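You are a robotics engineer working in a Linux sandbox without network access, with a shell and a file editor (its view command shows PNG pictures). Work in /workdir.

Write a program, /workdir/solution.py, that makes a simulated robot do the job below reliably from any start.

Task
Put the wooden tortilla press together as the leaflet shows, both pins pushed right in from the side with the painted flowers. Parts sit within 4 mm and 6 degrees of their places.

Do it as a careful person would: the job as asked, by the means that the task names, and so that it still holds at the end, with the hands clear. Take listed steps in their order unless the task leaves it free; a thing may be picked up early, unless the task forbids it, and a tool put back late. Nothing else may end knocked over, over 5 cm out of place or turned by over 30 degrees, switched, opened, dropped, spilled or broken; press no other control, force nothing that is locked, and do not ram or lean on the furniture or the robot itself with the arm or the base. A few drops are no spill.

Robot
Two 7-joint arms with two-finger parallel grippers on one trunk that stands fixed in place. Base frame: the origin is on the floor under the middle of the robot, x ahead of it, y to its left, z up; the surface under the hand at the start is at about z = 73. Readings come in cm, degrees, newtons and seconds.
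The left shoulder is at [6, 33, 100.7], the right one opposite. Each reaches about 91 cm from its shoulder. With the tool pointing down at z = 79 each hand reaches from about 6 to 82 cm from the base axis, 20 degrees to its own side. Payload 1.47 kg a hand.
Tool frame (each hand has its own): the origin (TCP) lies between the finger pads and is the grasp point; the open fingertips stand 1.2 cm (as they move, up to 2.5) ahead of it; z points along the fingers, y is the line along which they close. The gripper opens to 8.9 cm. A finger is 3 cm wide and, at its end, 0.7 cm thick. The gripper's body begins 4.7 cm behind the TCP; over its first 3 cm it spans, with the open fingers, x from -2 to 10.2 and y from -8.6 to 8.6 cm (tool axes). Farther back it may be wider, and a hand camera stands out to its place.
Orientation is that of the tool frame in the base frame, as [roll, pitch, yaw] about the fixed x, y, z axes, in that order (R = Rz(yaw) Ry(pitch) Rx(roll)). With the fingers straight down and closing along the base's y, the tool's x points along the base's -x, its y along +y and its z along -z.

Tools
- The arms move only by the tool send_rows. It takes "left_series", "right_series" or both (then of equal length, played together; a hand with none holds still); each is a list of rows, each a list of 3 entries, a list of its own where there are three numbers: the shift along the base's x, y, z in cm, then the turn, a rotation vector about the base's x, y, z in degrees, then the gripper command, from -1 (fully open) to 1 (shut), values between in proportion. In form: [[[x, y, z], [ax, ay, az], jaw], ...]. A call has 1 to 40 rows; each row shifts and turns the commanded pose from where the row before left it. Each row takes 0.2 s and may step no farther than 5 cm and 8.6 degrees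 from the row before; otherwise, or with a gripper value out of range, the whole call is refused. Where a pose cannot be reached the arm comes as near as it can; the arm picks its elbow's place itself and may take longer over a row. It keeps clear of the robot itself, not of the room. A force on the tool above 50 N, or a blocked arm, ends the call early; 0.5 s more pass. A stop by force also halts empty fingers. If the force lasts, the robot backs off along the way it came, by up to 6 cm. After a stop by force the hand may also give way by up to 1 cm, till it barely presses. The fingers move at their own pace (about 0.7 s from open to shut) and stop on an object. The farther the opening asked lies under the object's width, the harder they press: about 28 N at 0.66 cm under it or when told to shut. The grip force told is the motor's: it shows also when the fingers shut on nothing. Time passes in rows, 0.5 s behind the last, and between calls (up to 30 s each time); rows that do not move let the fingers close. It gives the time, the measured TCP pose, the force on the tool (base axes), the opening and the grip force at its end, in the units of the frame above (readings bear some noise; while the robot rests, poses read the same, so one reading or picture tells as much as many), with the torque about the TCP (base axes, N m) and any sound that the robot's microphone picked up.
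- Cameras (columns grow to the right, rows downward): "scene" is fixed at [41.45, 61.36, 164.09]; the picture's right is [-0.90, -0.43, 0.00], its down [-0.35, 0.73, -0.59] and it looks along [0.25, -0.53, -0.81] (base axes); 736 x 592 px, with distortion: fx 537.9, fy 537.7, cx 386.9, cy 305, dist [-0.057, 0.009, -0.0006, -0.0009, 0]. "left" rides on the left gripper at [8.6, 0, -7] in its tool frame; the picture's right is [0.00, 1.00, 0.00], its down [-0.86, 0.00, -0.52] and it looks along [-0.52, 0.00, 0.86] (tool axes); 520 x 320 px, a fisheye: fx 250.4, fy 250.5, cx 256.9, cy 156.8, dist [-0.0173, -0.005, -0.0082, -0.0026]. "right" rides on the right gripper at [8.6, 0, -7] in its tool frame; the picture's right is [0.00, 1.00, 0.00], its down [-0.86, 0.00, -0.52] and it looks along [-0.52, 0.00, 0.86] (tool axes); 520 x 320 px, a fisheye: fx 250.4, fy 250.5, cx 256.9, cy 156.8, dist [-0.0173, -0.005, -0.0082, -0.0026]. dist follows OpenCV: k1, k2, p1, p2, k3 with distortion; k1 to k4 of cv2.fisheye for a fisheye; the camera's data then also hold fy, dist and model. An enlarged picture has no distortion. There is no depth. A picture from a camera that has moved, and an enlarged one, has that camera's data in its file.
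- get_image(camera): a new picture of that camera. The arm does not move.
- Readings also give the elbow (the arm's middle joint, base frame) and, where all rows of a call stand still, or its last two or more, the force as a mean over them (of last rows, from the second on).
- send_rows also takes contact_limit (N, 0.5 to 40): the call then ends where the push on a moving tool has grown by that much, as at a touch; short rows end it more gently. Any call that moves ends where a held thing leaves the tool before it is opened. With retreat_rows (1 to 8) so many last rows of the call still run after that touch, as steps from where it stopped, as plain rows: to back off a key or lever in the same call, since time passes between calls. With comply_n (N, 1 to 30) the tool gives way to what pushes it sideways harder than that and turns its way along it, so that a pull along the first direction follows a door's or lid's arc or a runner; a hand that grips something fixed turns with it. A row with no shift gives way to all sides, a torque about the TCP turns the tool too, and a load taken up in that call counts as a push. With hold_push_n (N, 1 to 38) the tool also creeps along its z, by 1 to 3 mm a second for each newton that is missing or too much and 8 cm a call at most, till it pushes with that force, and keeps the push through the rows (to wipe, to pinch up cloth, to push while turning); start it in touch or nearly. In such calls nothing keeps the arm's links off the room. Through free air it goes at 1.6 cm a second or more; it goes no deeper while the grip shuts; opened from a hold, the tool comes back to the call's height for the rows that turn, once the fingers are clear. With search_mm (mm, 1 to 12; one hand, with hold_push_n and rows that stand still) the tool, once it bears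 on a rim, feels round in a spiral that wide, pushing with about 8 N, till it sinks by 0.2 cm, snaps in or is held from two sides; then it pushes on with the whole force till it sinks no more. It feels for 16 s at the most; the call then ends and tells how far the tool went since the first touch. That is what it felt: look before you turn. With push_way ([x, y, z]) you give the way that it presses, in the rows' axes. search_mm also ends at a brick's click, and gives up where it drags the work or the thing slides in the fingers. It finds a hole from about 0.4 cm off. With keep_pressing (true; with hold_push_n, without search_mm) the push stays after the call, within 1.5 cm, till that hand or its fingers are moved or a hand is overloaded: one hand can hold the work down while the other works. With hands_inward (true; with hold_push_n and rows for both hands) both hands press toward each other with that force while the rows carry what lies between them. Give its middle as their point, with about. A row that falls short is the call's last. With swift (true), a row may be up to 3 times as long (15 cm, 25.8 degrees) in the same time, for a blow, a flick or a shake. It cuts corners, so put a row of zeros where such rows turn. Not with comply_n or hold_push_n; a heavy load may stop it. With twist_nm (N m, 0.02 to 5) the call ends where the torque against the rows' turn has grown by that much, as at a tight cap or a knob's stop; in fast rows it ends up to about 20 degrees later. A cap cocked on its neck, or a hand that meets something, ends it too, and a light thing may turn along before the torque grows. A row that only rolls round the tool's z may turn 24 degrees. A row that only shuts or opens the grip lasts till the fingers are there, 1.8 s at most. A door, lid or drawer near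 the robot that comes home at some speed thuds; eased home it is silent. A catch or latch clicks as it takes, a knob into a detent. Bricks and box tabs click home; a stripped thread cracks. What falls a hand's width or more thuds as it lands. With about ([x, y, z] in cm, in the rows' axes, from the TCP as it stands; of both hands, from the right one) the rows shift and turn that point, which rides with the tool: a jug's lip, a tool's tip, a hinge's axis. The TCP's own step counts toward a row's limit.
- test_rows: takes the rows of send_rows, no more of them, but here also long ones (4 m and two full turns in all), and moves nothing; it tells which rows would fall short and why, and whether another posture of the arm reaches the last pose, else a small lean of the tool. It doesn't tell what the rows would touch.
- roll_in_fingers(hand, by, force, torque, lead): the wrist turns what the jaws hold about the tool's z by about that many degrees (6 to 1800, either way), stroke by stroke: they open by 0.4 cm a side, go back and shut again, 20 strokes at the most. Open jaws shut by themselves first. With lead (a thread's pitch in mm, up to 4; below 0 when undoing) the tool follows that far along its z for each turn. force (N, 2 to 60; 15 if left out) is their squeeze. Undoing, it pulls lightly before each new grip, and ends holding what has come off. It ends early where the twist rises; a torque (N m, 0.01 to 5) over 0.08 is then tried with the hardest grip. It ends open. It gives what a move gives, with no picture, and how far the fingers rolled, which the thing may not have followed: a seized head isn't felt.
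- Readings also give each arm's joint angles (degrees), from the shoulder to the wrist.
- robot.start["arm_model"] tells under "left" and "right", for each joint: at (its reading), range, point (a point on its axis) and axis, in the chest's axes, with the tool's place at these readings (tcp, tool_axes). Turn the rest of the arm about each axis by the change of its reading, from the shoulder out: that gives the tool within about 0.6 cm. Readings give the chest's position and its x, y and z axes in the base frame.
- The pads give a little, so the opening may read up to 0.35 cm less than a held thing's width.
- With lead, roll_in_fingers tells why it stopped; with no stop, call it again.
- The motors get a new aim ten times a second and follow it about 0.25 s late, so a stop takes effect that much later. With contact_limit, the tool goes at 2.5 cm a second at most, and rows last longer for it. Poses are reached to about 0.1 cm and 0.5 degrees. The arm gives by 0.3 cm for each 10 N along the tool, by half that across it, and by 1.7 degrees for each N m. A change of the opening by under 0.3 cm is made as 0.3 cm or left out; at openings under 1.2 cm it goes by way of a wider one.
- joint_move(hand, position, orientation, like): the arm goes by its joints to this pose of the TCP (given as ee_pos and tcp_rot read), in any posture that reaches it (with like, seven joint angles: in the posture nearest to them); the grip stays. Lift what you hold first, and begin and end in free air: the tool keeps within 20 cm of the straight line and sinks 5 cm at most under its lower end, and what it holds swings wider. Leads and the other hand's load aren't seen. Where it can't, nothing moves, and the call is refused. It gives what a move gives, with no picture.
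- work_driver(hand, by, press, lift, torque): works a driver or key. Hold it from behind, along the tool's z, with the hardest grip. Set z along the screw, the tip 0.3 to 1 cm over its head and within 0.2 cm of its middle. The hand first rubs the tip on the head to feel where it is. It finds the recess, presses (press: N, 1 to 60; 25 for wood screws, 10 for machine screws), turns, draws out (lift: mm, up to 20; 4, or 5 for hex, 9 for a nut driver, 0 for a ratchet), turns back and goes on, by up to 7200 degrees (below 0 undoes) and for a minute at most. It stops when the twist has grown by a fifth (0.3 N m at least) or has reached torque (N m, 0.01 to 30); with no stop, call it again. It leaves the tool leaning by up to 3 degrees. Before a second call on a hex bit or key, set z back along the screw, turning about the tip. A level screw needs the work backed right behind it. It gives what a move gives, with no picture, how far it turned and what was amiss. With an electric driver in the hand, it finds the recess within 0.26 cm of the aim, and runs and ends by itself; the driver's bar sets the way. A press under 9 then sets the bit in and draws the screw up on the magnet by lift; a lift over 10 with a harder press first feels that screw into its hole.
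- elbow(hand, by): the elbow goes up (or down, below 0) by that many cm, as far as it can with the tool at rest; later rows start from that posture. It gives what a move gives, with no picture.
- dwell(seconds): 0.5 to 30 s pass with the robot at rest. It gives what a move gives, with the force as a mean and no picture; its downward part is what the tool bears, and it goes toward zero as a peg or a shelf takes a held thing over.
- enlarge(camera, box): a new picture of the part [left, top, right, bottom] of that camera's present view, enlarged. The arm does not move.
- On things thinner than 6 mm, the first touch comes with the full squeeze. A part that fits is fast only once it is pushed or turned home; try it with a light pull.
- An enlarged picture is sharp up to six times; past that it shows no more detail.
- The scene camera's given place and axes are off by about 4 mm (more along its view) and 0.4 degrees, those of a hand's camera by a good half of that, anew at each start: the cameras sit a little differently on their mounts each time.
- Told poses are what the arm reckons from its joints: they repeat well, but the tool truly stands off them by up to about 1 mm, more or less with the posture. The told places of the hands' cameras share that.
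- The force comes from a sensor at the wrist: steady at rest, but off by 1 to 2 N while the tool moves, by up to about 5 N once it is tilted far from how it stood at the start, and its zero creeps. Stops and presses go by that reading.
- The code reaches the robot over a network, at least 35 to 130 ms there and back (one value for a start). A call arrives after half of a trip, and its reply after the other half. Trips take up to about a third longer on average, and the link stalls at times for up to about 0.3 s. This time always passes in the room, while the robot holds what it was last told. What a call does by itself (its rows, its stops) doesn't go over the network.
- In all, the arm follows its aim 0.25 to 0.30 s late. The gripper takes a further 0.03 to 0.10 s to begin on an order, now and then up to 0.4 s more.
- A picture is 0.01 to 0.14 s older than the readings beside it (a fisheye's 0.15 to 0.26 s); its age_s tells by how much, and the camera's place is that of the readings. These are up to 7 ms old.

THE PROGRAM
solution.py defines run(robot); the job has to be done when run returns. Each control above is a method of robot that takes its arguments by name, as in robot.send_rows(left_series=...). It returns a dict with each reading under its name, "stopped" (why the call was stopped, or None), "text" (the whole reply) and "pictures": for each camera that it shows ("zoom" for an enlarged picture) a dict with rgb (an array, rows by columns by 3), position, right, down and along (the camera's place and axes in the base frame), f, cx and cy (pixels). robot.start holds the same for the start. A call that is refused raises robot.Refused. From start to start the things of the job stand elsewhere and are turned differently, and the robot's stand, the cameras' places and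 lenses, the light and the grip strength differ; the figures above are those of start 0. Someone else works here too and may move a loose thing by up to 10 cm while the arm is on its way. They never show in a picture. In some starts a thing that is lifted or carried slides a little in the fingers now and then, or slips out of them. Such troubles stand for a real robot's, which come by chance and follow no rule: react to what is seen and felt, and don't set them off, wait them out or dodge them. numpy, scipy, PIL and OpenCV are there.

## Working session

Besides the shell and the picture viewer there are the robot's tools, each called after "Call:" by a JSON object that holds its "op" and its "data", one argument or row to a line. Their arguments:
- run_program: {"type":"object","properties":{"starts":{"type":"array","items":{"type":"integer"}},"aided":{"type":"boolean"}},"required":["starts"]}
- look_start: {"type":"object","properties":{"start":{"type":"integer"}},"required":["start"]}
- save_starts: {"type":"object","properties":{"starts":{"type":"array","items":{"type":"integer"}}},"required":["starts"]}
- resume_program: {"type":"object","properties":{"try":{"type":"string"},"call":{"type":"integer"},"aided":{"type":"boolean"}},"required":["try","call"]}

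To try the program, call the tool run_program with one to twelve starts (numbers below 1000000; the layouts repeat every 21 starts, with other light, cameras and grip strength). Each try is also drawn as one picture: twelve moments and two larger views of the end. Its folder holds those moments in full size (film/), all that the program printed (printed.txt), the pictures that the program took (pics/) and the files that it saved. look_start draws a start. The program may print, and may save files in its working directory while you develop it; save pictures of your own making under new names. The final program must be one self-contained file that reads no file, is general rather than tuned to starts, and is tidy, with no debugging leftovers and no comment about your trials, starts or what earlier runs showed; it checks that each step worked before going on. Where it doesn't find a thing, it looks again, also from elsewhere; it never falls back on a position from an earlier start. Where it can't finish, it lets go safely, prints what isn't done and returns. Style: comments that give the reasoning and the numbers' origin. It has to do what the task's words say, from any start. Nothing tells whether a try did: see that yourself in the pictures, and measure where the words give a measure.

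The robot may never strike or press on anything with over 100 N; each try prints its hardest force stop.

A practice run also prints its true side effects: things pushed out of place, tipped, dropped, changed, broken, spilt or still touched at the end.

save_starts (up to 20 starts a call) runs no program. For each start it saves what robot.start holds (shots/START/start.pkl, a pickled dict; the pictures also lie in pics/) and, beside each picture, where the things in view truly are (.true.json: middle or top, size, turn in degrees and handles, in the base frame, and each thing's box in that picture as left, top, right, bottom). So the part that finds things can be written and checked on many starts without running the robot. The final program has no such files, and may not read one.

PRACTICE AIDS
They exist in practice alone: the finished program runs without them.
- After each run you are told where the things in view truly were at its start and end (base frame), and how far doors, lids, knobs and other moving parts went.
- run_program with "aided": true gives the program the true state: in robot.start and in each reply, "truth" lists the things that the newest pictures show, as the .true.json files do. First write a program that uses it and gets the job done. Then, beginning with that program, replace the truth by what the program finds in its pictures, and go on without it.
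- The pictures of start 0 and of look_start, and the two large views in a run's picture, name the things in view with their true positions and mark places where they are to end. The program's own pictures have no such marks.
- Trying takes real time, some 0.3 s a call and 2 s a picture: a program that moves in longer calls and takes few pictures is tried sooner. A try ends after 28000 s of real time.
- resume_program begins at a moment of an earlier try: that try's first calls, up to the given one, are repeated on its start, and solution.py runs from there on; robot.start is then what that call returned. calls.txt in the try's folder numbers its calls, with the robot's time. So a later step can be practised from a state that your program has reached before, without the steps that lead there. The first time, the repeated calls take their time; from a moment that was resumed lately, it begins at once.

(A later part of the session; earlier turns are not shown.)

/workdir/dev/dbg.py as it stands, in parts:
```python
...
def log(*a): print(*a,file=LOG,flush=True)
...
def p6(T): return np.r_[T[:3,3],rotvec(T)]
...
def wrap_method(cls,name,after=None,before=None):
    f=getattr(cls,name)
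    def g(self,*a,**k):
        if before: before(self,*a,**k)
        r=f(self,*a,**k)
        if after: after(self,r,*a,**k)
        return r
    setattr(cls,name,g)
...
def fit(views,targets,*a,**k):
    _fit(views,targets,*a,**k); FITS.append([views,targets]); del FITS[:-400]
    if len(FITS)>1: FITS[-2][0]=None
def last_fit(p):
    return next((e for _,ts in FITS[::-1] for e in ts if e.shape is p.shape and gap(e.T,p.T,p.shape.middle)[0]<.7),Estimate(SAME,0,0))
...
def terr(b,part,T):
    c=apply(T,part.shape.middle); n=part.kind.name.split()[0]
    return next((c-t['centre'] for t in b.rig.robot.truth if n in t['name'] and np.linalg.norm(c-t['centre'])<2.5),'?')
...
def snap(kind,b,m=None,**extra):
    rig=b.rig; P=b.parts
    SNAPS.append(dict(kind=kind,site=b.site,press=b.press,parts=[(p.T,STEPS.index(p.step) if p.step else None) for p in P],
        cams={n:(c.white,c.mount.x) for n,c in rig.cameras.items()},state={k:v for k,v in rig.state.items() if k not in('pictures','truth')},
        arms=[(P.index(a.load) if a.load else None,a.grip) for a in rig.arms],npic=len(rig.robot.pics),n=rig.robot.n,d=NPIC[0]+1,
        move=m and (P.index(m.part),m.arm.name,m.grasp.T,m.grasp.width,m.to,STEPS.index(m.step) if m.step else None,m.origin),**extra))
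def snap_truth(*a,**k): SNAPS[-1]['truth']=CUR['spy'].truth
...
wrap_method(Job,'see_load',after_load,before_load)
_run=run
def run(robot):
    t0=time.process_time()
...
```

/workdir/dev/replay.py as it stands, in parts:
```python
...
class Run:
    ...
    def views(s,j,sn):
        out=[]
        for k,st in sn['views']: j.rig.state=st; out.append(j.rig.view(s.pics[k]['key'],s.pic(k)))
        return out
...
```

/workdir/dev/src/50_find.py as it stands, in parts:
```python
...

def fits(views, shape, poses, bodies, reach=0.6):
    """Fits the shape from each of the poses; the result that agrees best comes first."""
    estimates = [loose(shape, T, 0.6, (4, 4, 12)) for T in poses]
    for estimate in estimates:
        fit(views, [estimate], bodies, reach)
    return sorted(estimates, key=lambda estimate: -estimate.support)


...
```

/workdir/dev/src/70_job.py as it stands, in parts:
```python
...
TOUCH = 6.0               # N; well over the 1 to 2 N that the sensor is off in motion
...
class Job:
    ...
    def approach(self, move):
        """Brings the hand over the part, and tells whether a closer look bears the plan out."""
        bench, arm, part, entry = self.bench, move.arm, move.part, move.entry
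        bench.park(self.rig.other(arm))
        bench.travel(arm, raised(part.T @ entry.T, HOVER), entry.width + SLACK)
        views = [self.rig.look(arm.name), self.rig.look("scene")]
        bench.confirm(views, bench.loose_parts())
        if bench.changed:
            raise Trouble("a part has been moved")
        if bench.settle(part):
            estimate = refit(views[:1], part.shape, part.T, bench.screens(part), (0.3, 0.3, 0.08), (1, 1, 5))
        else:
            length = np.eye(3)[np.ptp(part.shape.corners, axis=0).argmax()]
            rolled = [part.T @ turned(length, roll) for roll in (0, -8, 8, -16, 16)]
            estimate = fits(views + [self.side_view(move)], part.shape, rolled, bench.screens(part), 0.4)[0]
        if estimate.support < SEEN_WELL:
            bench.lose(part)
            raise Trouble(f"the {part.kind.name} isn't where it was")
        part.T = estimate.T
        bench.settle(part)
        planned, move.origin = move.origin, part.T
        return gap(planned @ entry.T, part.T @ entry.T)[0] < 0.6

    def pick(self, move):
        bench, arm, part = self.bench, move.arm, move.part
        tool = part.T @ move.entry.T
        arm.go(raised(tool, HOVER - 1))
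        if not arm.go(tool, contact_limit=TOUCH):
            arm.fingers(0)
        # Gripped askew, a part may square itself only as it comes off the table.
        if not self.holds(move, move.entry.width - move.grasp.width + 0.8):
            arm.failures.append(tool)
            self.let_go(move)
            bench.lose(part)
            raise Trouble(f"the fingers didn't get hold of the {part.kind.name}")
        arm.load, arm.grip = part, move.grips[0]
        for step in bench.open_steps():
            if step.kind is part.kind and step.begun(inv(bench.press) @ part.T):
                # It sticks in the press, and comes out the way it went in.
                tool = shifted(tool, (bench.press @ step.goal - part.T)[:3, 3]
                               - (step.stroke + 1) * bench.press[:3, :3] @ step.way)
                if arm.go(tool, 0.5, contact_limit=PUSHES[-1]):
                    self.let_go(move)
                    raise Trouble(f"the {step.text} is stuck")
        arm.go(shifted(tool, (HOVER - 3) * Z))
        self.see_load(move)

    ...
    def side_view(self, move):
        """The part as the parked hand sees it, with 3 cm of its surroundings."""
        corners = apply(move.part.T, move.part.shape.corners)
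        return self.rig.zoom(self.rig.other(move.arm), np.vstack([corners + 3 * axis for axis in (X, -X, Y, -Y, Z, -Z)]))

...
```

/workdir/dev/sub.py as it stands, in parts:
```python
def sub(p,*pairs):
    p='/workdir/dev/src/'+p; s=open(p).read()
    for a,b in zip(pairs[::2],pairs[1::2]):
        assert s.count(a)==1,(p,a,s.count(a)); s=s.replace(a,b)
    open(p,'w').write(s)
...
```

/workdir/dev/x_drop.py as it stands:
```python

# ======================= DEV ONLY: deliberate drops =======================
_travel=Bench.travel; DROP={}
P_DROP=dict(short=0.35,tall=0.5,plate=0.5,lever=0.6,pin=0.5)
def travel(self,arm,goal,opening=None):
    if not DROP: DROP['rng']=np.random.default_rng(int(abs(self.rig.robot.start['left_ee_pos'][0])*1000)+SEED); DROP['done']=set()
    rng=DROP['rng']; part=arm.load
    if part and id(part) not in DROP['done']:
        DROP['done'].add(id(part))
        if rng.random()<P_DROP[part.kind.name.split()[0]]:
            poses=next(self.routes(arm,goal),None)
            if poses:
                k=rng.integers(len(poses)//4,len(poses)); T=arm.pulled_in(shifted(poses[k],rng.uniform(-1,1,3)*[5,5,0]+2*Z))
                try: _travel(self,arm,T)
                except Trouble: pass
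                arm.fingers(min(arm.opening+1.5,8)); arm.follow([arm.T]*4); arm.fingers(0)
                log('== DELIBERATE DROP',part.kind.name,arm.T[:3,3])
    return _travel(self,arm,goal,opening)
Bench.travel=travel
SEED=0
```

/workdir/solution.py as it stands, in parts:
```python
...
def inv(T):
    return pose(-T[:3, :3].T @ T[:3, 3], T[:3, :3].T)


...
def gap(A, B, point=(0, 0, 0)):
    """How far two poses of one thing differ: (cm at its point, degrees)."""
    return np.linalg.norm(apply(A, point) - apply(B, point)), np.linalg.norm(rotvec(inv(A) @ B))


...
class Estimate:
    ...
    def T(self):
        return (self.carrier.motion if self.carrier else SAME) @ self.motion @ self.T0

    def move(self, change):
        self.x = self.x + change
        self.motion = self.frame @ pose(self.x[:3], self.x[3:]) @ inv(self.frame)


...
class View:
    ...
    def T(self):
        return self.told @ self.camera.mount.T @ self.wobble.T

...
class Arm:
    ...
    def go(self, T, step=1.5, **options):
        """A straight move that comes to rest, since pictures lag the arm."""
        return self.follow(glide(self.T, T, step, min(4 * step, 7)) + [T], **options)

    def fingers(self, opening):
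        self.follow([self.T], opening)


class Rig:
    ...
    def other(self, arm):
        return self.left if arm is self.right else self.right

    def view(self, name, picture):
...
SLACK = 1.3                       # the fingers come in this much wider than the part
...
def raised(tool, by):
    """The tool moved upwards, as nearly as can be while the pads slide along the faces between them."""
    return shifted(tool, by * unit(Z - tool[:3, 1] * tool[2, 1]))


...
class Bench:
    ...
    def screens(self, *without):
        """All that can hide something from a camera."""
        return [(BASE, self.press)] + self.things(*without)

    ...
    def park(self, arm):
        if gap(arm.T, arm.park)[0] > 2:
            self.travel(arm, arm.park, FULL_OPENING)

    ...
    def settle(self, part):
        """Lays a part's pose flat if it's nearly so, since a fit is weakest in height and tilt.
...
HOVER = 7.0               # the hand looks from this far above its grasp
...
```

```bash
cd /workdir; for s in 7 19; do echo "--- $s"; grep -v "^   #" runs/021_start$s/log.txt | grep -v "meas d" | cut -c1-210; done
```

```text
--- 7
  confirm d001_conf.jpg sh:LOST sh:LOST pl:LOST pi:LOST ta:LOST ta:LOST le:LOST pi:LOST
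== survey 1 base [65.74 -0.23 77.34] -90.2 d002_surv.jpg
   short post [ 62.64 -27.34  77.69] tilt 0 sup 0.93 err [-0.06 -0.04  0.09]
   short post [ 67.7  -20.25  77.69] tilt 0 sup 0.82 err [ 0.   -0.05  0.09]
   plate [64.37 33.97 76.34] tilt 0 sup 0.74 err [0.07 0.07 0.04]
   pin [ 54.15 -27.17  75.65] tilt 0 sup 0.86 err [0.05 0.13 0.05]
   tall post [78.24 -9.84 79.04] tilt 0 sup 0.86 err [-0.06 -0.04  0.04]
   tall post [ 78.06 -28.97  79.04] tilt 0 sup 0.86 err [-0.04 -0.07  0.04]
   lever [31.42 -6.61 74.33] tilt 180 sup 0.82 err [-0.08 -0.01  0.03]
   pin [ 54.16 -20.27  75.65] tilt 0 sup 0.83 err [0.06 0.03 0.05]
  mounts [-0.38  0.29 -0.3   0.22  0.31  0.01] [ 0.16 -0.15 -0.23  0.03 -0.25  0.21] [-0.15 -0.07 -0.53 -0.16 -0.05 -0.12]
== far short post: short post right cost 2.2 w3.0 from [ 62.64 -27.34  79.84] to [68.29 11.07 80.7 ] final tilt 20
  confirm d003_conf.jpg sh:0.96/19 sh:0.80/32 pl:0.77/117 pi:0.63/22 ta:0.89/18 ta:0.91/27 le:0.96/58 pi:1.00/8
  load d004_load.jpg sup 0.95/32 [-0.02 -0.08 -0.14 -0.05  0.27  0.02] err [ 0.06 -0.01  0.13]
  picked slip [-0.02 -0.08 -0.14 -0.05  0.27  0.02]
== near short post: short post right cost 0.9 w1.8 from [ 67.7  -20.25  79.84] to [63.2  11.13 80.77] final tilt 20
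  confirm d008_conf.jpg sh:0.91/15 pl:0.79/117 pi:0.69/8 ta:0.88/20 ta:0.94/27 le:0.96/60 pi:0.76/16
  load d009_load.jpg sup 0.98/22 [-0.04 -0.03 -0.13 -0.22  0.18  0.02] err [ 0.03 -0.07  0.18]
  picked slip [-0.04 -0.03 -0.13 -0.22  0.18  0.02]
== plate: plate left cost 0.2 w3.0 from [64.66 42.93 77.34] to [65.52 11.08 80.75] final tilt 0
  confirm d013_conf.jpg pl:0.82/146 pi:0.99/8 ta:0.89/18 ta:0.85/22 le:0.88/67 pi:0.95/8
  load d014_load.jpg sup 0.68/118 [-0.02  0.15 -0.08  0.02 -0.18  0.24] err [0.17 0.18 0.07]
  picked slip [-0.02  0.15 -0.08  0.02 -0.18  0.24]
!! Trying again: the left arm stopped on its way: stopped in row 6 (left hand): the held thing left the tool; the commanded pose is now the measured one.
  confirm d015_conf.jpg sh:0.85/89 sh:0.94/92 pl:LOST pi:0.89/38 ta:0.86/141 ta:0.92/128 le:0.87/220 pi:0.86/33
== survey 2 base [65.73 -0.23 77.34] -90.2 d016_surv.jpg
   plate [64.79 32.2  76.34] tilt 0 sup 0.79 err [0.09 0.1  0.04]
   pin [ 54.15 -27.17  75.65] tilt 0 sup 0.89 err [0.05 0.13 0.05]
   tall post [78.24 -9.84 79.04] tilt 0 sup 0.86 err [-0.06 -0.04  0.04]
   tall post [ 78.06 -28.97  79.04] tilt 0 sup 0.92 err [-0.04 -0.07  0.04]
   lever [31.42 -6.61 74.33] tilt 180 sup 0.87 err [-0.08 -0.01  0.03]
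   pin [ 54.16 -20.27  75.65] tilt 0 sup 0.86 err [0.06 0.03 0.05]
  mounts [-0.38  0.29 -0.3   0.22  0.31  0.01] [ 0.16 -0.15 -0.23  0.03 -0.25  0.21] [-0.15 -0.07 -0.53 -0.16 -0.05 -0.12]
== plate: plate left cost 0.2 w3.0 from [65.05 41.15 77.34] to [65.77 11.07 80.74] final tilt 0
  confirm d017_conf.jpg pl:0.81/140 pi:0.99/8 ta:0.89/18 ta:0.85/22 le:0.84/71 pi:0.93/8
!! Trying again: the plate has slipped out.
  confirm d018_conf.jpg sh:0.80/89 sh:0.87/86 pl:LOST pi:0.86/46 ta:0.84/148 ta:0.88/154 le:0.84/241 pi:0.81/64
== survey 3 base [65.75 -0.22 77.34] -90.2 d019_surv.jpg
   plate [65.   32.51 76.34] tilt 0 sup 0.79 err [0.1  0.11 0.04]
   pin [ 54.15 -27.17  75.65] tilt 0 sup 0.86 err [0.05 0.13 0.05]
   tall post [78.24 -9.84 79.04] tilt 0 sup 0.84 err [-0.06 -0.04  0.04]
   tall post [ 78.06 -28.97  79.04] tilt 0 sup 0.88 err [-0.04 -0.07  0.04]
   lever [31.42 -6.61 74.33] tilt 180 sup 0.84 err [-0.08 -0.01  0.03]
   pin [ 54.16 -20.27  75.65] tilt 0 sup 0.81 err [0.06 0.03 0.05]
  mounts [-0.38  0.29 -0.3   0.22  0.31  0.01] [ 0.16 -0.15 -0.23  0.03 -0.25  0.21] [-0.15 -0.07 -0.53 -0.16 -0.05 -0.12]
== plate: plate left cost 0.2 w3.0 from [65.33 41.46 77.34] to [65.78 11.08 80.74] final tilt 0
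  confirm d020_conf.jpg pl:0.82/142 pi:1.00/8 ta:0.90/18 ta:0.85/22 le:0.86/69 pi:0.93/8
  load d021_load.jpg sup 0.67/120 [ 0.07  0.13  0.01 -0.12  0.39  0.14] err [0.15 0.24 0.05]
  picked slip [ 0.07  0.13  0.01 -0.12  0.39  0.14]
== plate's pin: pin right cost 1.3 w2.3 from [ 51.25 -20.3   75.65] to [62.56 11.21 80.79] final tilt 0
  confirm d027_conf.jpg pi:0.75/11 ta:0.89/18 ta:0.87/22 le:0.96/58 pi:0.77/11
  load d028_load.jpg sup 0.61/16 [ 0.    0.07  0.03 -0.   -0.06 -0.12] err [0.21 0.07 0.07]
  picked slip [ 0.    0.07  0.03 -0.   -0.06 -0.12]
== far tall post: tall post right cost 0.6 w1.8 from [ 78.06 -28.97  82.54] to [ 68.23 -11.48  83.44] final tilt 10
  confirm d032_conf.jpg pi:0.66/14 ta:0.87/41 ta:0.91/35 le:0.95/58
  load d033_load.jpg sup 0.92/30 [ 0.04  0.1  -0.01  0.26  0.3   0.01] err [-0.1  -0.07  0.13]
  picked slip [ 0.04  0.1  -0.01  0.26  0.3   0.01]
== near tall post: tall post right cost 2.0 w3.0 from [78.24 -9.84 82.54] to [ 63.24 -11.58  83.54] final tilt 20
  confirm d038_conf.jpg pi:0.00/0 ta:0.92/34 le:0.97/54
  load d039_load.jpg sup 0.86/37 [-0.08  0.13 -0.12  0.17  0.18 -0.07] err [-0.16  0.1   0.19]
  picked slip [-0.08  0.13 -0.12  0.17  0.18 -0.07]
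== lever: lever right cost 1.1 w3.0 from [ 36.42 -19.07  74.33] to [ 66.04 -11.45  83.34] final tilt 0
  confirm d043_conf.jpg pi:0.99/8 le:0.87/84
  load d044_load.jpg sup 0.96/56 [-0.07  0.17 -0.07  0.06  0.07  0.2 ] err [-0.1   0.02  0.09]
  picked slip [-0.07  0.17 -0.07  0.06  0.07  0.2 ]
== lever's pin: pin right cost 1.7 w2.3 from [ 51.24 -27.28  75.65] to [ 62.14 -11.46  83.54] final tilt 0
  confirm d048_conf.jpg pi:0.71/11
  load d049_load.jpg sup 0.79/16 [-0.08  0.05 -0.01 -0.   -0.03 -0.22] err [0.23 0.02 0.06]
  picked slip [-0.08  0.05 -0.01 -0.   -0.03 -0.22]
  confirm d054_conf.jpg sh:0.71/4 sh:0.82/18 pl:0.57/77 pi:0.70/17 ta:0.78/29 ta:0.87/19 le:0.71/76 pi:0.74/17
!! The press is together.
cpu 69.690659493
--- 19
  confirm d001_conf.jpg sh:LOST sh:LOST pl:LOST pi:LOST ta:LOST ta:LOST le:LOST pi:LOST
== survey 1 base [65.7  -0.17 77.31] -90.3 d002_surv.jpg
   short post [ 69.41 -34.86  77.66] tilt 0 sup 0.93 err [-0.19  0.04  0.06]
   short post [ 70.27 -21.89  77.66] tilt 0 sup 0.90 err [-0.13  0.01  0.06]
   plate [62.07 29.45 76.31] tilt 0 sup 0.81 err [0.17 0.05 0.01]
   pin [ 54.02 -27.05  75.62] tilt 0 sup 0.86 err [-0.08  0.25  0.02]
   tall post [ 75.09 -20.23  79.01] tilt 0 sup 0.84 err [-0.11 -0.03  0.01]
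   tall post [ 79.14 -26.22  79.01] tilt 0 sup 0.88 err [-0.16 -0.02  0.01]
   lever [46.29 -2.36 75.2 ] tilt 180 sup 0.88 err [-0.01  0.04 -0.  ]
   pin [ 54.07 -20.12  75.62] tilt 0 sup 0.87 err [-0.03  0.18  0.02]
  mounts [ 0.37  0.09 -0.32 -0.47  0.21  0.28] [ 0.44  0.15 -0.42 -0.17 -0.09  0.15] [ 0.45  0.29  0.03 -0.01  0.05 -0.09]
== far short post: short post right cost 2.2 w3.0 from [ 69.41 -34.86  79.81] to [68.27 11.12 80.69] final tilt 20
  confirm d003_conf.jpg sh:0.95/32 sh:0.91/26 pl:0.76/134 pi:0.86/17 ta:0.85/36 ta:0.78/38 le:0.88/88 pi:0.80/16
  load d004_load.jpg sup 0.82/35 [-0.02  0.21 -0.08  0.13 -0.21 -0.  ] err [-0.17  0.1   0.11]
  picked slip [-0.02  0.21 -0.08  0.13 -0.21 -0.  ]
== near short post: short post right cost 1.0 w1.8 from [ 70.27 -21.89  79.81] to [63.21 11.22 80.7 ] final tilt 20
  confirm d008_conf.jpg sh:0.94/26 pl:0.63/154 pi:0.98/8 ta:0.87/33 ta:0.70/43 le:0.93/78 pi:0.88/12
  load d009_load.jpg sup 0.89/29 [-0.06  0.16 -0.07 -0.02 -0.03 -0.05] err [-0.19  0.18 -0.02]
  picked slip [-0.06  0.16 -0.07 -0.02 -0.03 -0.05]
== plate: plate left cost 0.2 w3.0 from [61.35 20.52 77.31] to [65.43 11.2  80.59] final tilt 0
  confirm d015_conf.jpg pl:0.87/119 pi:1.00/8 ta:0.88/17 ta:0.88/21 le:0.97/56 pi:0.92/8
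!! Trying again: the plate has slipped out.
  confirm d016_conf.jpg sh:0.90/83 sh:0.95/90 pl:LOST pi:0.86/42 ta:0.83/121 ta:0.93/108 le:0.92/336 pi:0.89/33
== survey 2 base [65.69 -0.18 77.31] -90.3 d017_surv.jpg
   plate [62.22 29.45 76.31] tilt 0 sup 0.81 err [0.12 0.05 0.01]
   pin [ 54.02 -27.05  75.62] tilt 0 sup 0.86 err [-0.08  0.25  0.02]
   tall post [ 75.09 -20.23  79.01] tilt 0 sup 0.83 err [-0.11 -0.03  0.01]
   tall post [ 79.14 -26.22  79.01] tilt 0 sup 0.93 err [-0.16 -0.02  0.01]
   lever [46.29 -2.36 75.2 ] tilt 180 sup 0.92 err [-0.01  0.04 -0.  ]
   pin [ 54.07 -20.12  75.62] tilt 0 sup 0.89 err [-0.03  0.18  0.02]
  mounts [ 0.37  0.09 -0.32 -0.47  0.21  0.28] [ 0.44  0.15 -0.42 -0.17 -0.09  0.15] [ 0.45  0.29  0.03 -0.01  0.05 -0.09]
== plate: plate left cost 0.2 w3.0 from [61.52 20.51 77.31] to [65.75 11.12 80.71] final tilt 0
  confirm d018_conf.jpg pl:0.89/115 pi:0.98/8 ta:0.88/17 ta:0.89/21 le:0.97/56 pi:0.92/8
  load d019_load.jpg sup 0.51/114 [ 0.03 -0.05 -0.04 -0.01  0.29  0.22] err [ 0.1  -0.01  0.08]
  picked slip [ 0.03 -0.05 -0.04 -0.01  0.29  0.22]
!! Trying again: the left arm stopped on its way: stopped in row 4 (left hand): the held thing left the tool; the commanded pose is now the measured one.
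  confirm d020_conf.jpg sh:0.84/86 sh:0.93/84 pl:LOST pi:0.84/45 ta:0.81/166 ta:0.90/149 le:0.91/419 pi:0.86/63
== survey 3 base [65.71 -0.19 77.31] -90.3 d021_surv.jpg
   plate [62.71 29.27 76.31] tilt 0 sup 0.83 err [0.11 0.07 0.01]
   pin [ 54.02 -27.05  75.62] tilt 0 sup 0.84 err [-0.08  0.25  0.02]
   tall post [ 75.09 -20.23  79.01] tilt 0 sup 0.81 err [-0.11 -0.03  0.01]
   tall post [ 79.14 -26.22  79.01] tilt 0 sup 0.90 err [-0.16 -0.02  0.01]
   lever [46.29 -2.36 75.2 ] tilt 180 sup 0.91 err [-0.01  0.04 -0.  ]
   pin [ 54.07 -20.12  75.62] tilt 0 sup 0.86 err [-0.03  0.18  0.02]
  mounts [ 0.37  0.09 -0.32 -0.47  0.21  0.28] [ 0.44  0.15 -0.42 -0.17 -0.09  0.15] [ 0.45  0.29  0.03 -0.01  0.05 -0.09]
== plate: plate left cost 0.2 w3.0 from [61.99 20.34 77.31] to [65.77 11.11 80.71] final tilt 0
  confirm d022_conf.jpg pl:0.90/115 pi:1.00/8 ta:0.85/17 ta:0.92/21 le:0.98/56 pi:0.95/8
  load d023_load.jpg sup 0.52/114 [ 0.13 -0.06 -0.03 -0.28  0.15  0.13] err [0.02 0.03 0.09]
  picked slip [ 0.13 -0.06 -0.03 -0.28  0.15  0.13]
== plate's pin: pin right cost 1.3 w2.3 from [ 51.16 -20.17  75.62] to [62.59 11.08 80.78] final tilt 0
  confirm d027_conf.jpg pi:0.78/10 ta:0.82/24 ta:0.82/25 le:0.97/99 pi:0.78/12
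  load d028_load.jpg sup 0.65/16 [-0.03  0.05  0.03 -0.01 -0.13  0.09] err [0.1  0.1  0.03]
  picked slip [-0.03  0.05  0.03 -0.01 -0.13  0.09]
== far tall post: tall post right cost 0.7 w1.8 from [ 79.14 -26.22  82.51] to [ 68.1  -11.43  83.3 ] final tilt 20
  confirm d034_conf.jpg pi:1.00/8 ta:0.82/42 ta:0.91/33 le:0.98/55
  load d035_load.jpg sup 0.97/29 [-0.01  0.16 -0.07  0.06  0.03 -0.05] err [-0.18  0.08  0.06]
  picked slip [-0.01  0.16 -0.07  0.06  0.03 -0.05]
== near tall post: tall post right cost 1.3 w3.0 from [ 75.09 -20.23  82.51] to [ 62.91 -11.32  83.4 ] final tilt 10
  confirm d040_conf.jpg pi:0.98/8 ta:0.89/29 le:0.97/56
  load d041_load.jpg sup 0.97/30 [ 0.01  0.06 -0.06  0.21  0.14  0.02] err [-0.05  0.09  0.1 ]
  picked slip [ 0.01  0.06 -0.06  0.21  0.14  0.02]
== lever: lever right cost 0.5 w3.0 from [ 52.5  -14.26  75.2 ] to [ 66.19 -11.42  83.31] final tilt 0
  confirm d047_conf.jpg pi:0.00/0 le:0.88/78
!! Trying again: the fingers didn't get hold of the lever.
  confirm d048_conf.jpg sh:0.77/56 sh:0.74/71 pl:0.66/634 pi:0.82/53 ta:0.93/99 ta:0.90/91 le:LOST pi:0.75/65
== survey 4 base [65.71 -0.19 77.31] -90.3 d049_surv.jpg
   pin [ 54.02 -27.05  75.62] tilt 0 sup 0.82 err [-0.08  0.25  0.02]
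   lever [46.3  -2.35 75.2 ] tilt 180 sup 0.34 err [-0.    0.05 -0.  ]
  mounts [ 0.37  0.09 -0.32 -0.47  0.21  0.28] [ 0.44  0.15 -0.42 -0.17 -0.09  0.15] [ 0.45  0.29  0.03 -0.01  0.05 -0.09]
== lever: lever left cost 1.7 w3.0 from [ 52.5  -14.27  75.2 ] to [ 65.64 -11.49  83.41] final tilt 10
  confirm d050_conf.jpg pi:0.98/8 le:0.99/42
  load d051_load.jpg sup 0.72/68 [ 0.04 -0.03 -0.06 -0.02  0.31  0.1 ] err [-0.08  0.36  0.13]
  picked slip [ 0.04 -0.03 -0.06 -0.02  0.31  0.1 ]
== lever's pin: pin right cost 1.7 w2.3 from [ 51.11 -27.16  75.62] to [ 62.34 -11.48  83.42] final tilt 0
  confirm d055_conf.jpg pi:0.74/12
  load d056_load.jpg sup 0.80/16 [-0.08  0.06  0.03  0.   -0.11  0.22] err [0.1  0.1  0.08]
  picked slip [-0.08  0.06  0.03  0.   -0.11  0.22]
  confirm d060_conf.jpg sh:0.87/4 sh:0.87/18 pl:0.64/77 pi:0.76/17 ta:0.80/29 ta:0.91/19 le:0.72/76 pi:0.81/17
!! The press is together.
cpu 79.244651697
```

```bash
cd /workdir && grep -B5 "^!! Trying" runs/021_start7/log.txt | cut -c1-330; echo; grep -B5 "^!! Trying" runs/021_start19/log.txt | cut -c1-330
```

```text
   #116 t196 send_rows l n1 {} at [64.42 34.55 78.67] F [-1.  -0.3  1.3] M [ 0.08  0.12 -0.02] w 2.99 J [-25  38  28  99 -23  48 102]  
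   #117 t197 send_rows l n4 {} at [64.44 34.57 82.81] F [ 0.2 -0.3 -5. ] M [0.17 0.03 0.  ] w 2.99 J [-26  34  29  98 -20  53 100]  
  load d014_load.jpg sup 0.68/118 [-0.02  0.15 -0.08  0.02 -0.18  0.24] err [0.17 0.18 0.07]
  picked slip [-0.02  0.15 -0.08  0.02 -0.18  0.24]
   #121 t201 send_rows l n16 {} at [64.66 25.54 91.08] F [-0.1  0.2  0.3] M [-0.02 -0.01  0.01] w 0.0 J [-19  30  33  91 -17  64 106] STOP heard: thud | stopped in row 6 (left hand): the held thing left the tool; the commanded pose is now the measured one
!! Trying again: the left arm stopped on its way: stopped in row 6 (left hand): the held thing left the tool; the commanded pose is now the measured one.
--
  confirm d017_conf.jpg pl:0.81/140 pi:0.99/8 ta:0.89/18 ta:0.85/22 le:0.84/71 pi:0.93/8
   #168 t277 send_rows l n2 {} at [64.88 32.77 84.72] F [ 0.  -0.3  0. ] M [0.04 0.   0.02] w 4.29 J [-20  32  24  96 -15  55  98]  
   #169 t280 send_rows l n5 {'contact_limit': 6.0} at [64.81 32.67 78.69] F [ 0.2 -0.3 -0.3] M [0.03 0.04 0.  ] w 4.29 J [-18  37  22  98 -18  47 100]  
   #170 t281 send_rows l n1 {} at [64.79 32.64 78.71] F [-0.8 -1.9  0.1] M [ 0.01 -0.15  0.  ] w 2.99 J [-18  37  21  99 -18  47 100]  
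   #171 t282 send_rows l n4 {} at [64.88 32.82 82.8 ] F [ 0.4 -0.2 -0.2] M [0.01 0.05 0.  ] w 0.0 J [-19  34  23  97 -15  53  98] STOP stopped in row 4 (left hand): the held thing left the tool; the commanded pose is now the measured one
!! Trying again: the plate has slipped out.

  confirm d015_conf.jpg pl:0.87/119 pi:1.00/8 ta:0.88/17 ta:0.88/21 le:0.97/56 pi:0.92/8
   #125 t206 send_rows l n2 {} at [61.95 29.02 84.77] F [ 0.1 -0.1 -0.2] M [0.01 0.02 0.  ] w 4.32 J [-14  26  21 104 -12  52 -82]  
   #126 t209 send_rows l n6 {'contact_limit': 6.0} at [61.95 28.99 78.64] F [ 0.1 -0.1 -0.4] M [ 0.03  0.04 -0.01] w 4.29 J [-13  33  19 106 -15  44 -80]  
   #127 t210 send_rows l n1 {} at [61.92 28.92 78.7 ] F [-0.2 -0.2 -0.3] M [-0.02 -0.21 -0.02] w 3.01 J [-13  32  19 106 -14  44 -80]  
   #128 t212 send_rows l n4 {} at [62.05 29.03 82.71] F [ 0.4  0.1 -0.4] M [ 0.    0.07 -0.01] w 0.0 J [-14  28  20 105 -13  49 -82] STOP stopped in row 4 (left hand): the held thing left the tool; the commanded pose is now the measured one
!! Trying again: the plate has slipped out.
--
   #177 t292 send_rows l n1 {} at [62.09 28.99 78.76] F [ 1.   0.1 -0.4] M [-0.06 -0.17  0.01] w 3.01 J [  1  31   4 106  -3  43 -88]  
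   #178 t294 send_rows l n4 {} at [62.23 28.98 82.66] F [ 0.2  0.1 -5.9] M [-0.11  0.04  0.  ] w 3.01 J [  0  27   4 104  -3  48 -88]  
  load d019_load.jpg sup 0.51/114 [ 0.03 -0.05 -0.04 -0.01  0.29  0.22] err [ 0.1  -0.01  0.08]
  picked slip [ 0.03 -0.05 -0.04 -0.01  0.29  0.22]
   #182 t296 send_rows l n33 {} at [62.23 28.68 91.13] F [-0.1  0.2 -0.7] M [-0.02  0.02  0.  ] w 0.0 J [  0  21   4 100  -2  60 -87] STOP stopped in row 4 (left hand): the held thing left the tool; the commanded pose is now the measured one
!! Trying again: the left arm stopped on its way: stopped in row 4 (left hand): the held thing left the tool; the commanded pose is now the measured one.
--
  confirm d047_conf.jpg pi:0.00/0 le:0.88/78
   #380 t561 send_rows r n3 {} at [48.49 -8.94 82.39] F [ 0.4 -0.1 -0.2] M [ 0.    0.05 -0.01] w 4.29 J [ 19  12  11 132  -4  29  95]  
   #381 t564 send_rows r n6 {'contact_limit': 6.0} at [49.26 -8.5  76.63] F [ 0.2 -0.4  0.6] M [-0.01  0.    0.  ] w 4.29 J [ 18  21  10 130 -10  21 100] STOP stopped in row 6 (right hand): the force on the tool changed by as much as was asked; the commanded pose now lies on the row's line, as far along as the tool got
   #382 t565 send_rows r n1 {} at [49.25 -8.5  76.63] F [ 0.  -0.1  0.2] M [ 0.01  0.   -0.01] w 4.88 J [ 19  21  10 130 -10  21 100]  
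   #383 t567 send_rows r n6 {} at [48.35 -8.99 83.49] F [ 0.6  0.2 -0.4] M [-0.04  0.07 -0.02] w 4.88 J [ 16  10  13 132  -5  30  96]  
!! Trying again: the fingers didn't get hold of the lever.
```

```bash
cd /workdir && cat > /tmp/e3.py <<'EOF'
import sys; sys.path.insert(0,'/workdir/dev')
from sub import *
sub('50_find.py','def fits(views, shape, poses, bodies, reach=0.6):','def fits(views, shape, poses, bodies, reach=0.6, also=()):',
'''    for estimate in estimates:
        fit(views, [estimate], bodies, reach)
''','''    for estimate in estimates:
        fit(views, [estimate], bodies, reach, also)
''')
sub('70_job.py','''        bench, arm, part, entry = self.bench, move.arm, move.part, move.entry
        bench.park(self.rig.other(arm))
        bench.travel(arm, raised(part.T @ entry.T, HOVER), entry.width + SLACK)
        views''','''        bench, arm, part, entry = self.bench, move.arm, move.part, move.entry
        bench.park(self.rig.other(arm))
        bench.travel(arm, raised(part.T @ entry.T, HOVER), entry.width + SLACK)
        self.look_closely(move)
        planned, move.origin = move.origin, part.T
        return gap(planned @ entry.T, part.T @ entry.T)[0] < 0.6

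    def look_closely(self, move):
        bench, arm, part = self.bench, move.arm, move.part
        views''',
'''            estimate = fits(views + [self.side_view(move)], part.shape, rolled, bench.screens(part), 0.4)[0]
''','''            views.append(self.side_view(move))
            estimates = fits(views, part.shape, rolled, bench.screens(part), 0.4, [view.wobble for view in views[1:]])
            # The survey had more views, so it takes a clearly better fit to overrule it.
            estimate = max(estimates, key=lambda estimate: estimate.support - gap(estimate.T, part.T)[1] / 150)
''','''        bench.settle(part)
        planned, move.origin = move.origin, part.T
        return gap(planned @ entry.T, part.T @ entry.T)[0] < 0.6

    def pick''','''        bench.settle(part)

    def pick''',
'''        if not arm.go(tool, contact_limit=TOUCH):
            arm.fingers(0)
''','''        arm.go(tool, contact_limit=TOUCH)
        if gap(arm.T, tool)[0] < 0.4:
            arm.fingers(0)
''')
sub('../dbg.py','''_run=run
''','''def after_close(self,r,m):
    snap_truth(); p=m.part
    log('  close',p.T[:3,3],'up',p.T[2,:3],'sup %.2f'%last_fit(p).support,'moved',p6(inv(m.origin)@p.T),'err',terr(self.bench,p,p.T))
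wrap_method(Job,'look_closely',after_close,lambda self,m: snap('close',self.bench,m))
_run=run
''')
EOF
python3 /tmp/e3.py && python3 dev/build.py dev/dbg.py dev/x_drop.py && python3 -c "import ast;ast.parse(open('solution.py').read())" && cat dev/sumry.py
```

```text
# sumry.py runs... : one line per move
import sys,re
for d in sys.argv[1:]:
    L=open(d+'/log.txt').read().split('\n'); print('#####',d); cur=None
    def flush():
        if cur: print(cur['h'],'| m%d'%cur['m'],'sup %.2f'%cur['sup'],'b%.2f'%cur['b'],'F%.0f'%cur['F'],'c%d'%cur['c'],cur['slip'],cur['free'],*cur['x'])
    for l in L:
        if l.startswith('== '):
            flush()
            m=re.match(r'== (.*?): (\w+).* (left|right) cost (\S+) (w\S+) .* (final|stopover) tilt (\d+)',l)
            cur=dict(h=f'{m[1][:11]:11s} {m[2][:2]} {m[3][0]} {m[4]:>4s} {m[5]} {m[6][0]} {m[7]:>2s}' if m else l[:12],m=0,sup=1,b=1,F=0,c=0,slip='',free='',x=[])
        elif not cur: continue
        elif l.startswith('!!') and 'together' not in l: cur['x'].append(l[:70])
        elif 'meas d' in l or 'picked slip' in l:
            m=re.search(r'sup (\S+)/\d+ base (\S+)',l)
            if m: cur['m']+=1; cur['sup']=min(cur['sup'],float(m[1])); cur['b']=min(cur['b'],float(m[2]))
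            m=re.search(r'slip \[(.*?)\]',l)
            if m:
                v=[float(x) for x in m[1].split()]
                if max(map(abs,v[:3]))>.35 or max(map(abs,v[3:]))>2.5: cur['slip']+=('P' if 'picked' in l else 'S')+'(%.1f,%.1f,%.0f)'%(v[0],v[2],v[4])
            m=re.search(r'free off \[(.*?)\]',l)
            if m:
                v=[float(x) for x in m[1].split()]; cur['free']+=' off%.2f/%.1f'%(sum(x*x for x in v[:3])**.5,sum(x*x for x in v[3:])**.5)
        elif 'send_rows' in l:
            v=[float(x) for x in re.search(r' F \[(.*?)\]',l)[1].split()]; cur['F']=max(cur['F'],sum(x*x for x in v)**.5); cur['c']+='STOP' in l
    flush()
```

Call:
{"op": "run_program", "data": {
  "starts": [0,2,4,6],
  "aided": true
}}

```text
start 0: the program ran to its end; ended at 837 s after 571 calls; force stops 0; side effects: none; picture: runs/022_start0/film.png
truly, at the start (base frame, cm): short post middle [69.8, -13.0, 77.6], turned 150.0 degrees; short post middle [85.7, -19.9, 77.6], turned 28.0 degrees; tall post middle [76.3, -27.8, 79.0], turned 68.0 degrees; tall post middle [80.2, -15.2, 79.0], turned -90.0 degrees; wooden press plate middle [76.7, 40.4, 76.3], turned 166.0 degrees; wooden press lever middle [48.0, 11.3, 75.0], turned -53.0 degrees; press pin middle [59.1, -15.3, 75.6], turned -90.0 degrees; press pin middle [59.1, -22.3, 75.6], turned -90.0 degrees
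truly, at the end (base frame, cm): short post middle [73.2, 16.1, 78.5], turned -90.0 degrees; short post middle [68.2, 16.1, 78.5], turned 90.0 degrees; tall post middle [73.2, -6.6, 79.9], turned 90.0 degrees; tall post middle [68.2, -6.5, 79.9], turned -90.0 degrees; wooden press plate middle [70.7, 7.1, 79.7], turned -90.0 degrees; wooden press lever middle [70.7, 6.9, 83.4], turned -90.0 degrees; press pin middle [70.1, 16.0, 80.6], turned 90.0 degrees; press pin middle [70.1, -6.5, 83.3], turned -90.0 degrees; coconut bar middle [44.0, 74.1, 73.9], turned -175.0 degrees
Trying again: the short post has slipped out.
Trying again: the pin has slipped out.
Trying again: the pin has slipped out.
The press is together.

start 2: the program ran to its end; ended at 1089 s after 693 calls; force stops 0; side effects: none; picture: runs/022_start2/film.png
truly, at the start (base frame, cm): short post middle [71.3, -8.6, 77.6], turned 6.0 degrees; short post middle [66.5, -25.9, 77.6], turned -13.0 degrees; tall post middle [71.0, -22.1, 79.0], turned 12.0 degrees; tall post middle [79.0, -4.6, 79.0], turned -69.0 degrees; wooden press plate middle [67.0, 40.4, 76.3], turned 67.0 degrees; wooden press lever middle [38.5, 15.6, 74.3], turned -81.0 degrees; press pin middle [54.1, -10.3, 75.6], turned -90.0 degrees; press pin middle [54.1, -17.3, 75.6], turned -90.0 degrees; wooden press base middle [65.7, 9.8, 75.6], turned -90.0 degrees; press board middle [63.7, 9.8, 74.3], turned -90.0 degrees
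truly, at the end (base frame, cm): short post middle [68.2, 21.1, 78.5], turned 90.0 degrees; short post middle [63.2, 21.1, 78.5], turned -90.0 degrees; tall post middle [63.2, -1.5, 79.9], turned -90.0 degrees; tall post middle [68.3, -1.5, 79.9], turned -90.0 degrees; wooden press plate middle [65.8, 12.1, 79.7], turned -90.0 degrees; wooden press lever middle [65.8, 11.9, 83.4], turned -90.0 degrees; press pin middle [65.2, -1.5, 83.3], turned -90.0 degrees; press pin middle [65.2, 21.1, 80.6], turned -90.0 degrees; coconut bar middle [39.0, 79.1, 73.9], turned -175.0 degrees
Trying again: the plate has slipped out.
Trying again: the pin has slipped out.
Trying again: the pin has slipped out.
Trying again: the tall post has slipped out.
Trying again: the lever has slipped out.
The press is together.

start 4: the program ran to its end; ended at 937 s after 482 calls; force stops 0; side effects: none; picture: runs/022_start4/film.png
truly, at the start (base frame, cm): short post middle [67.7, -25.2, 77.6], turned -90.0 degrees; short post middle [63.0, -26.3, 77.6], turned 105.0 degrees; tall post middle [63.4, -35.0, 79.0], turned -14.0 degrees; tall post middle [71.8, -24.2, 79.0], turned -47.0 degrees; wooden press plate middle [64.0, 22.0, 76.3], turned 17.0 degrees; wooden press lever middle [46.9, -7.5, 75.2], turned -66.0 degrees; press pin middle [54.1, -25.3, 75.6], turned -90.0 degrees; press pin middle [54.1, -32.3, 75.6], turned -90.0 degrees; wooden press base middle [65.7, -5.2, 75.6], turned -90.0 degrees; press board middle [63.7, -5.2, 74.3], turned -90.0 degrees
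truly, at the end (base frame, cm): short post middle [68.2, 6.1, 78.5], turned 90.0 degrees; short post middle [63.1, 6.1, 78.6], turned 90.0 degrees; tall post middle [63.4, -35.0, 79.0], turned -14.0 degrees; tall post middle [71.8, -24.2, 79.0], turned -47.0 degrees; wooden press plate middle [67.0, -0.9, 83.2], turned -101.0 degrees; wooden press lever middle [46.9, -7.5, 75.2], turned -66.0 degrees; press pin middle [54.1, -25.3, 75.6], turned -90.0 degrees; press pin middle [54.1, -32.3, 75.6], turned -90.0 degrees; coconut bar middle [39.0, 64.1, 73.9], turned -175.0 degrees; pink gift box right inner wall middle [42.0, 71.8, 73.1], turned to 0.0 degrees (shut 90.0, open 0.0); milk fudge middle [53.0, 65.1, 73.9], turned 176.0 degrees; pink gift box right wall top middle [42.0, 74.6, 73.1], turned to 0.0 degrees (shut 90.0, open 0.0); pink gift box right front ear middle [34.2, 77.9, 73.1], turned to -0.0 degrees (shut 90.0, open 0.0); pink gift box right outer wall middle [42.0, 77.4, 73.1], turned to -0.0 degrees (shut 90.0, open 0.0)
truly, parts that move: pink gift box right inner wall turns from 90 (shut) to 0 (open) degrees: 0 at the start, 0 to 0 on the way, 0 at the end; pink gift box right wall top turns from 90 (shut) to 0 (open) degrees: 0 at the start, 0 to 0 on the way, 0 at the end; pink gift box right front ear turns from 90 (shut) to 0 (open) degrees: -0 at the start, -0 to -0 on the way, -0 at the end; pink gift box right outer wall turns from 90 (shut) to 0 (open) degrees: -0 at the start, -0 to -0 on the way, -0 at the end; pink gift box right lid wing turns from 90 (shut) to 0 (open) degrees: 0 at the start, 0 to 0 on the way, 0 at the end; pink gift box right back ear turns from 90 (shut) to 0 (open) degrees: 0 at the start, 0 to 0 on the way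, 0 at the end
Trying again: the short post has slipped out.
Trying again: the plate has slipped out.
Not done: far short post, near short post, plate, plate's pin, far tall post, near tall post, lever, lever's pin.

start 6: the program ran to its end; ended at 976 s after 798 calls; force stops 0; side effects: none; picture: runs/022_start6/film.png
truly, at the start (base frame, cm): short post middle [63.7, -18.7, 77.6], turned -69.0 degrees; short post middle [63.0, -36.3, 77.6], turned 100.0 degrees; tall post middle [69.6, -35.4, 79.0], turned -102.0 degrees; tall post middle [78.3, -13.5, 79.0], turned -119.0 degrees; wooden press plate middle [63.6, 31.3, 76.3], turned 140.0 degrees; wooden press lever middle [49.7, -0.9, 75.2], turned -107.0 degrees; press pin middle [54.1, -20.3, 75.6], turned -90.0 degrees; press pin middle [54.1, -27.3, 75.6], turned -90.0 degrees; wooden press base middle [65.7, -0.2, 75.6], turned -90.0 degrees; press board middle [63.7, -0.2, 74.3], turned -90.0 degrees
truly, at the end (base frame, cm): short post middle [63.2, 11.1, 78.5], turned -90.0 degrees; short post middle [68.2, 11.1, 78.5], turned -90.0 degrees; tall post middle [63.2, -11.5, 79.9], turned 90.0 degrees; tall post middle [68.2, -11.5, 79.9], turned -90.0 degrees; wooden press plate middle [65.7, 2.0, 79.7], turned -90.0 degrees; wooden press lever middle [33.9, 12.1, 74.3], turned -121.0 degrees; press pin middle [52.8, -18.6, 75.3], turned -111.0 degrees; press pin middle [65.2, 11.1, 80.6], turned -90.0 degrees; coconut bar middle [39.0, 69.1, 73.9], turned -175.0 degrees; press board middle [63.7, -0.2, 74.3], turned -90.0 degrees; wooden press base middle [65.7, -0.2, 75.6], turned -90.0 degrees; milk fudge middle [53.0, 70.1, 73.9], turned 176.0 degrees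; pink gift box right inner wall middle [42.0, 76.8, 73.1], turned to 0.0 degrees (shut 90.0, open 0.0)
truly, parts that move: pink gift box right inner wall turns from 90 (shut) to 0 (open) degrees: 0 at the start, 0 to 0 on the way, 0 at the end; pink gift box right wall top turns from 90 (shut) to 0 (open) degrees: 0 at the start, 0 to 0 on the way, 0 at the end; pink gift box right lid wing turns from 90 (shut) to 0 (open) degrees: 0 at the start, 0 to 0 on the way, 0 at the end; pink gift box right back ear turns from 90 (shut) to 0 (open) degrees: 0 at the start, 0 to 0 on the way, 0 at the end
Trying again: the short post has slipped out.
Trying again: the pin has slipped out.
Trying again: the tall post has slipped out.
Trying again: the lever has slipped out.
Trying again: the right arm finds no way.
Trying again: the right arm finds no way.
Trying again: the right arm finds no way.
Trying again: the right arm finds no way.
Trying again: the right arm finds no way.
Trying again: the right arm finds no way.
Trying again: the right arm finds no way.
Trying again: the right arm finds no way.
Trying again: the right arm finds no way.
Trying again: the right arm finds no way.
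Trying again: the right arm finds no way.
Trying again: the right arm finds no way.
Trying again: the right arm finds no way.
Trying again: the right arm finds no way.
Trying again: the right arm finds no way.
Trying again: the right arm finds no way.
Trying again: the right arm finds no way.
Trying again: the right arm finds no way.
Trying again: the right arm finds no way.
Trying again: the right arm finds no way.
Trying again: the right arm finds no way.
Trying again: the right arm finds no way.
Trying again: the right arm finds no way.
Trying again: the right arm finds no way.
Trying again: the right arm finds no way.
Trying again: the right arm finds no way.
Trying again: the right arm finds no way.
Trying again: the right arm finds no way.
Trying again: the right arm finds no way.
Trying again: the right arm finds no way.
Trying again: the right arm finds no way.
Trying again: the right arm finds no way.
Trying again: the right arm finds no way.
Trying again: the right arm finds no way.
Not done: lever, lever's pin.
```

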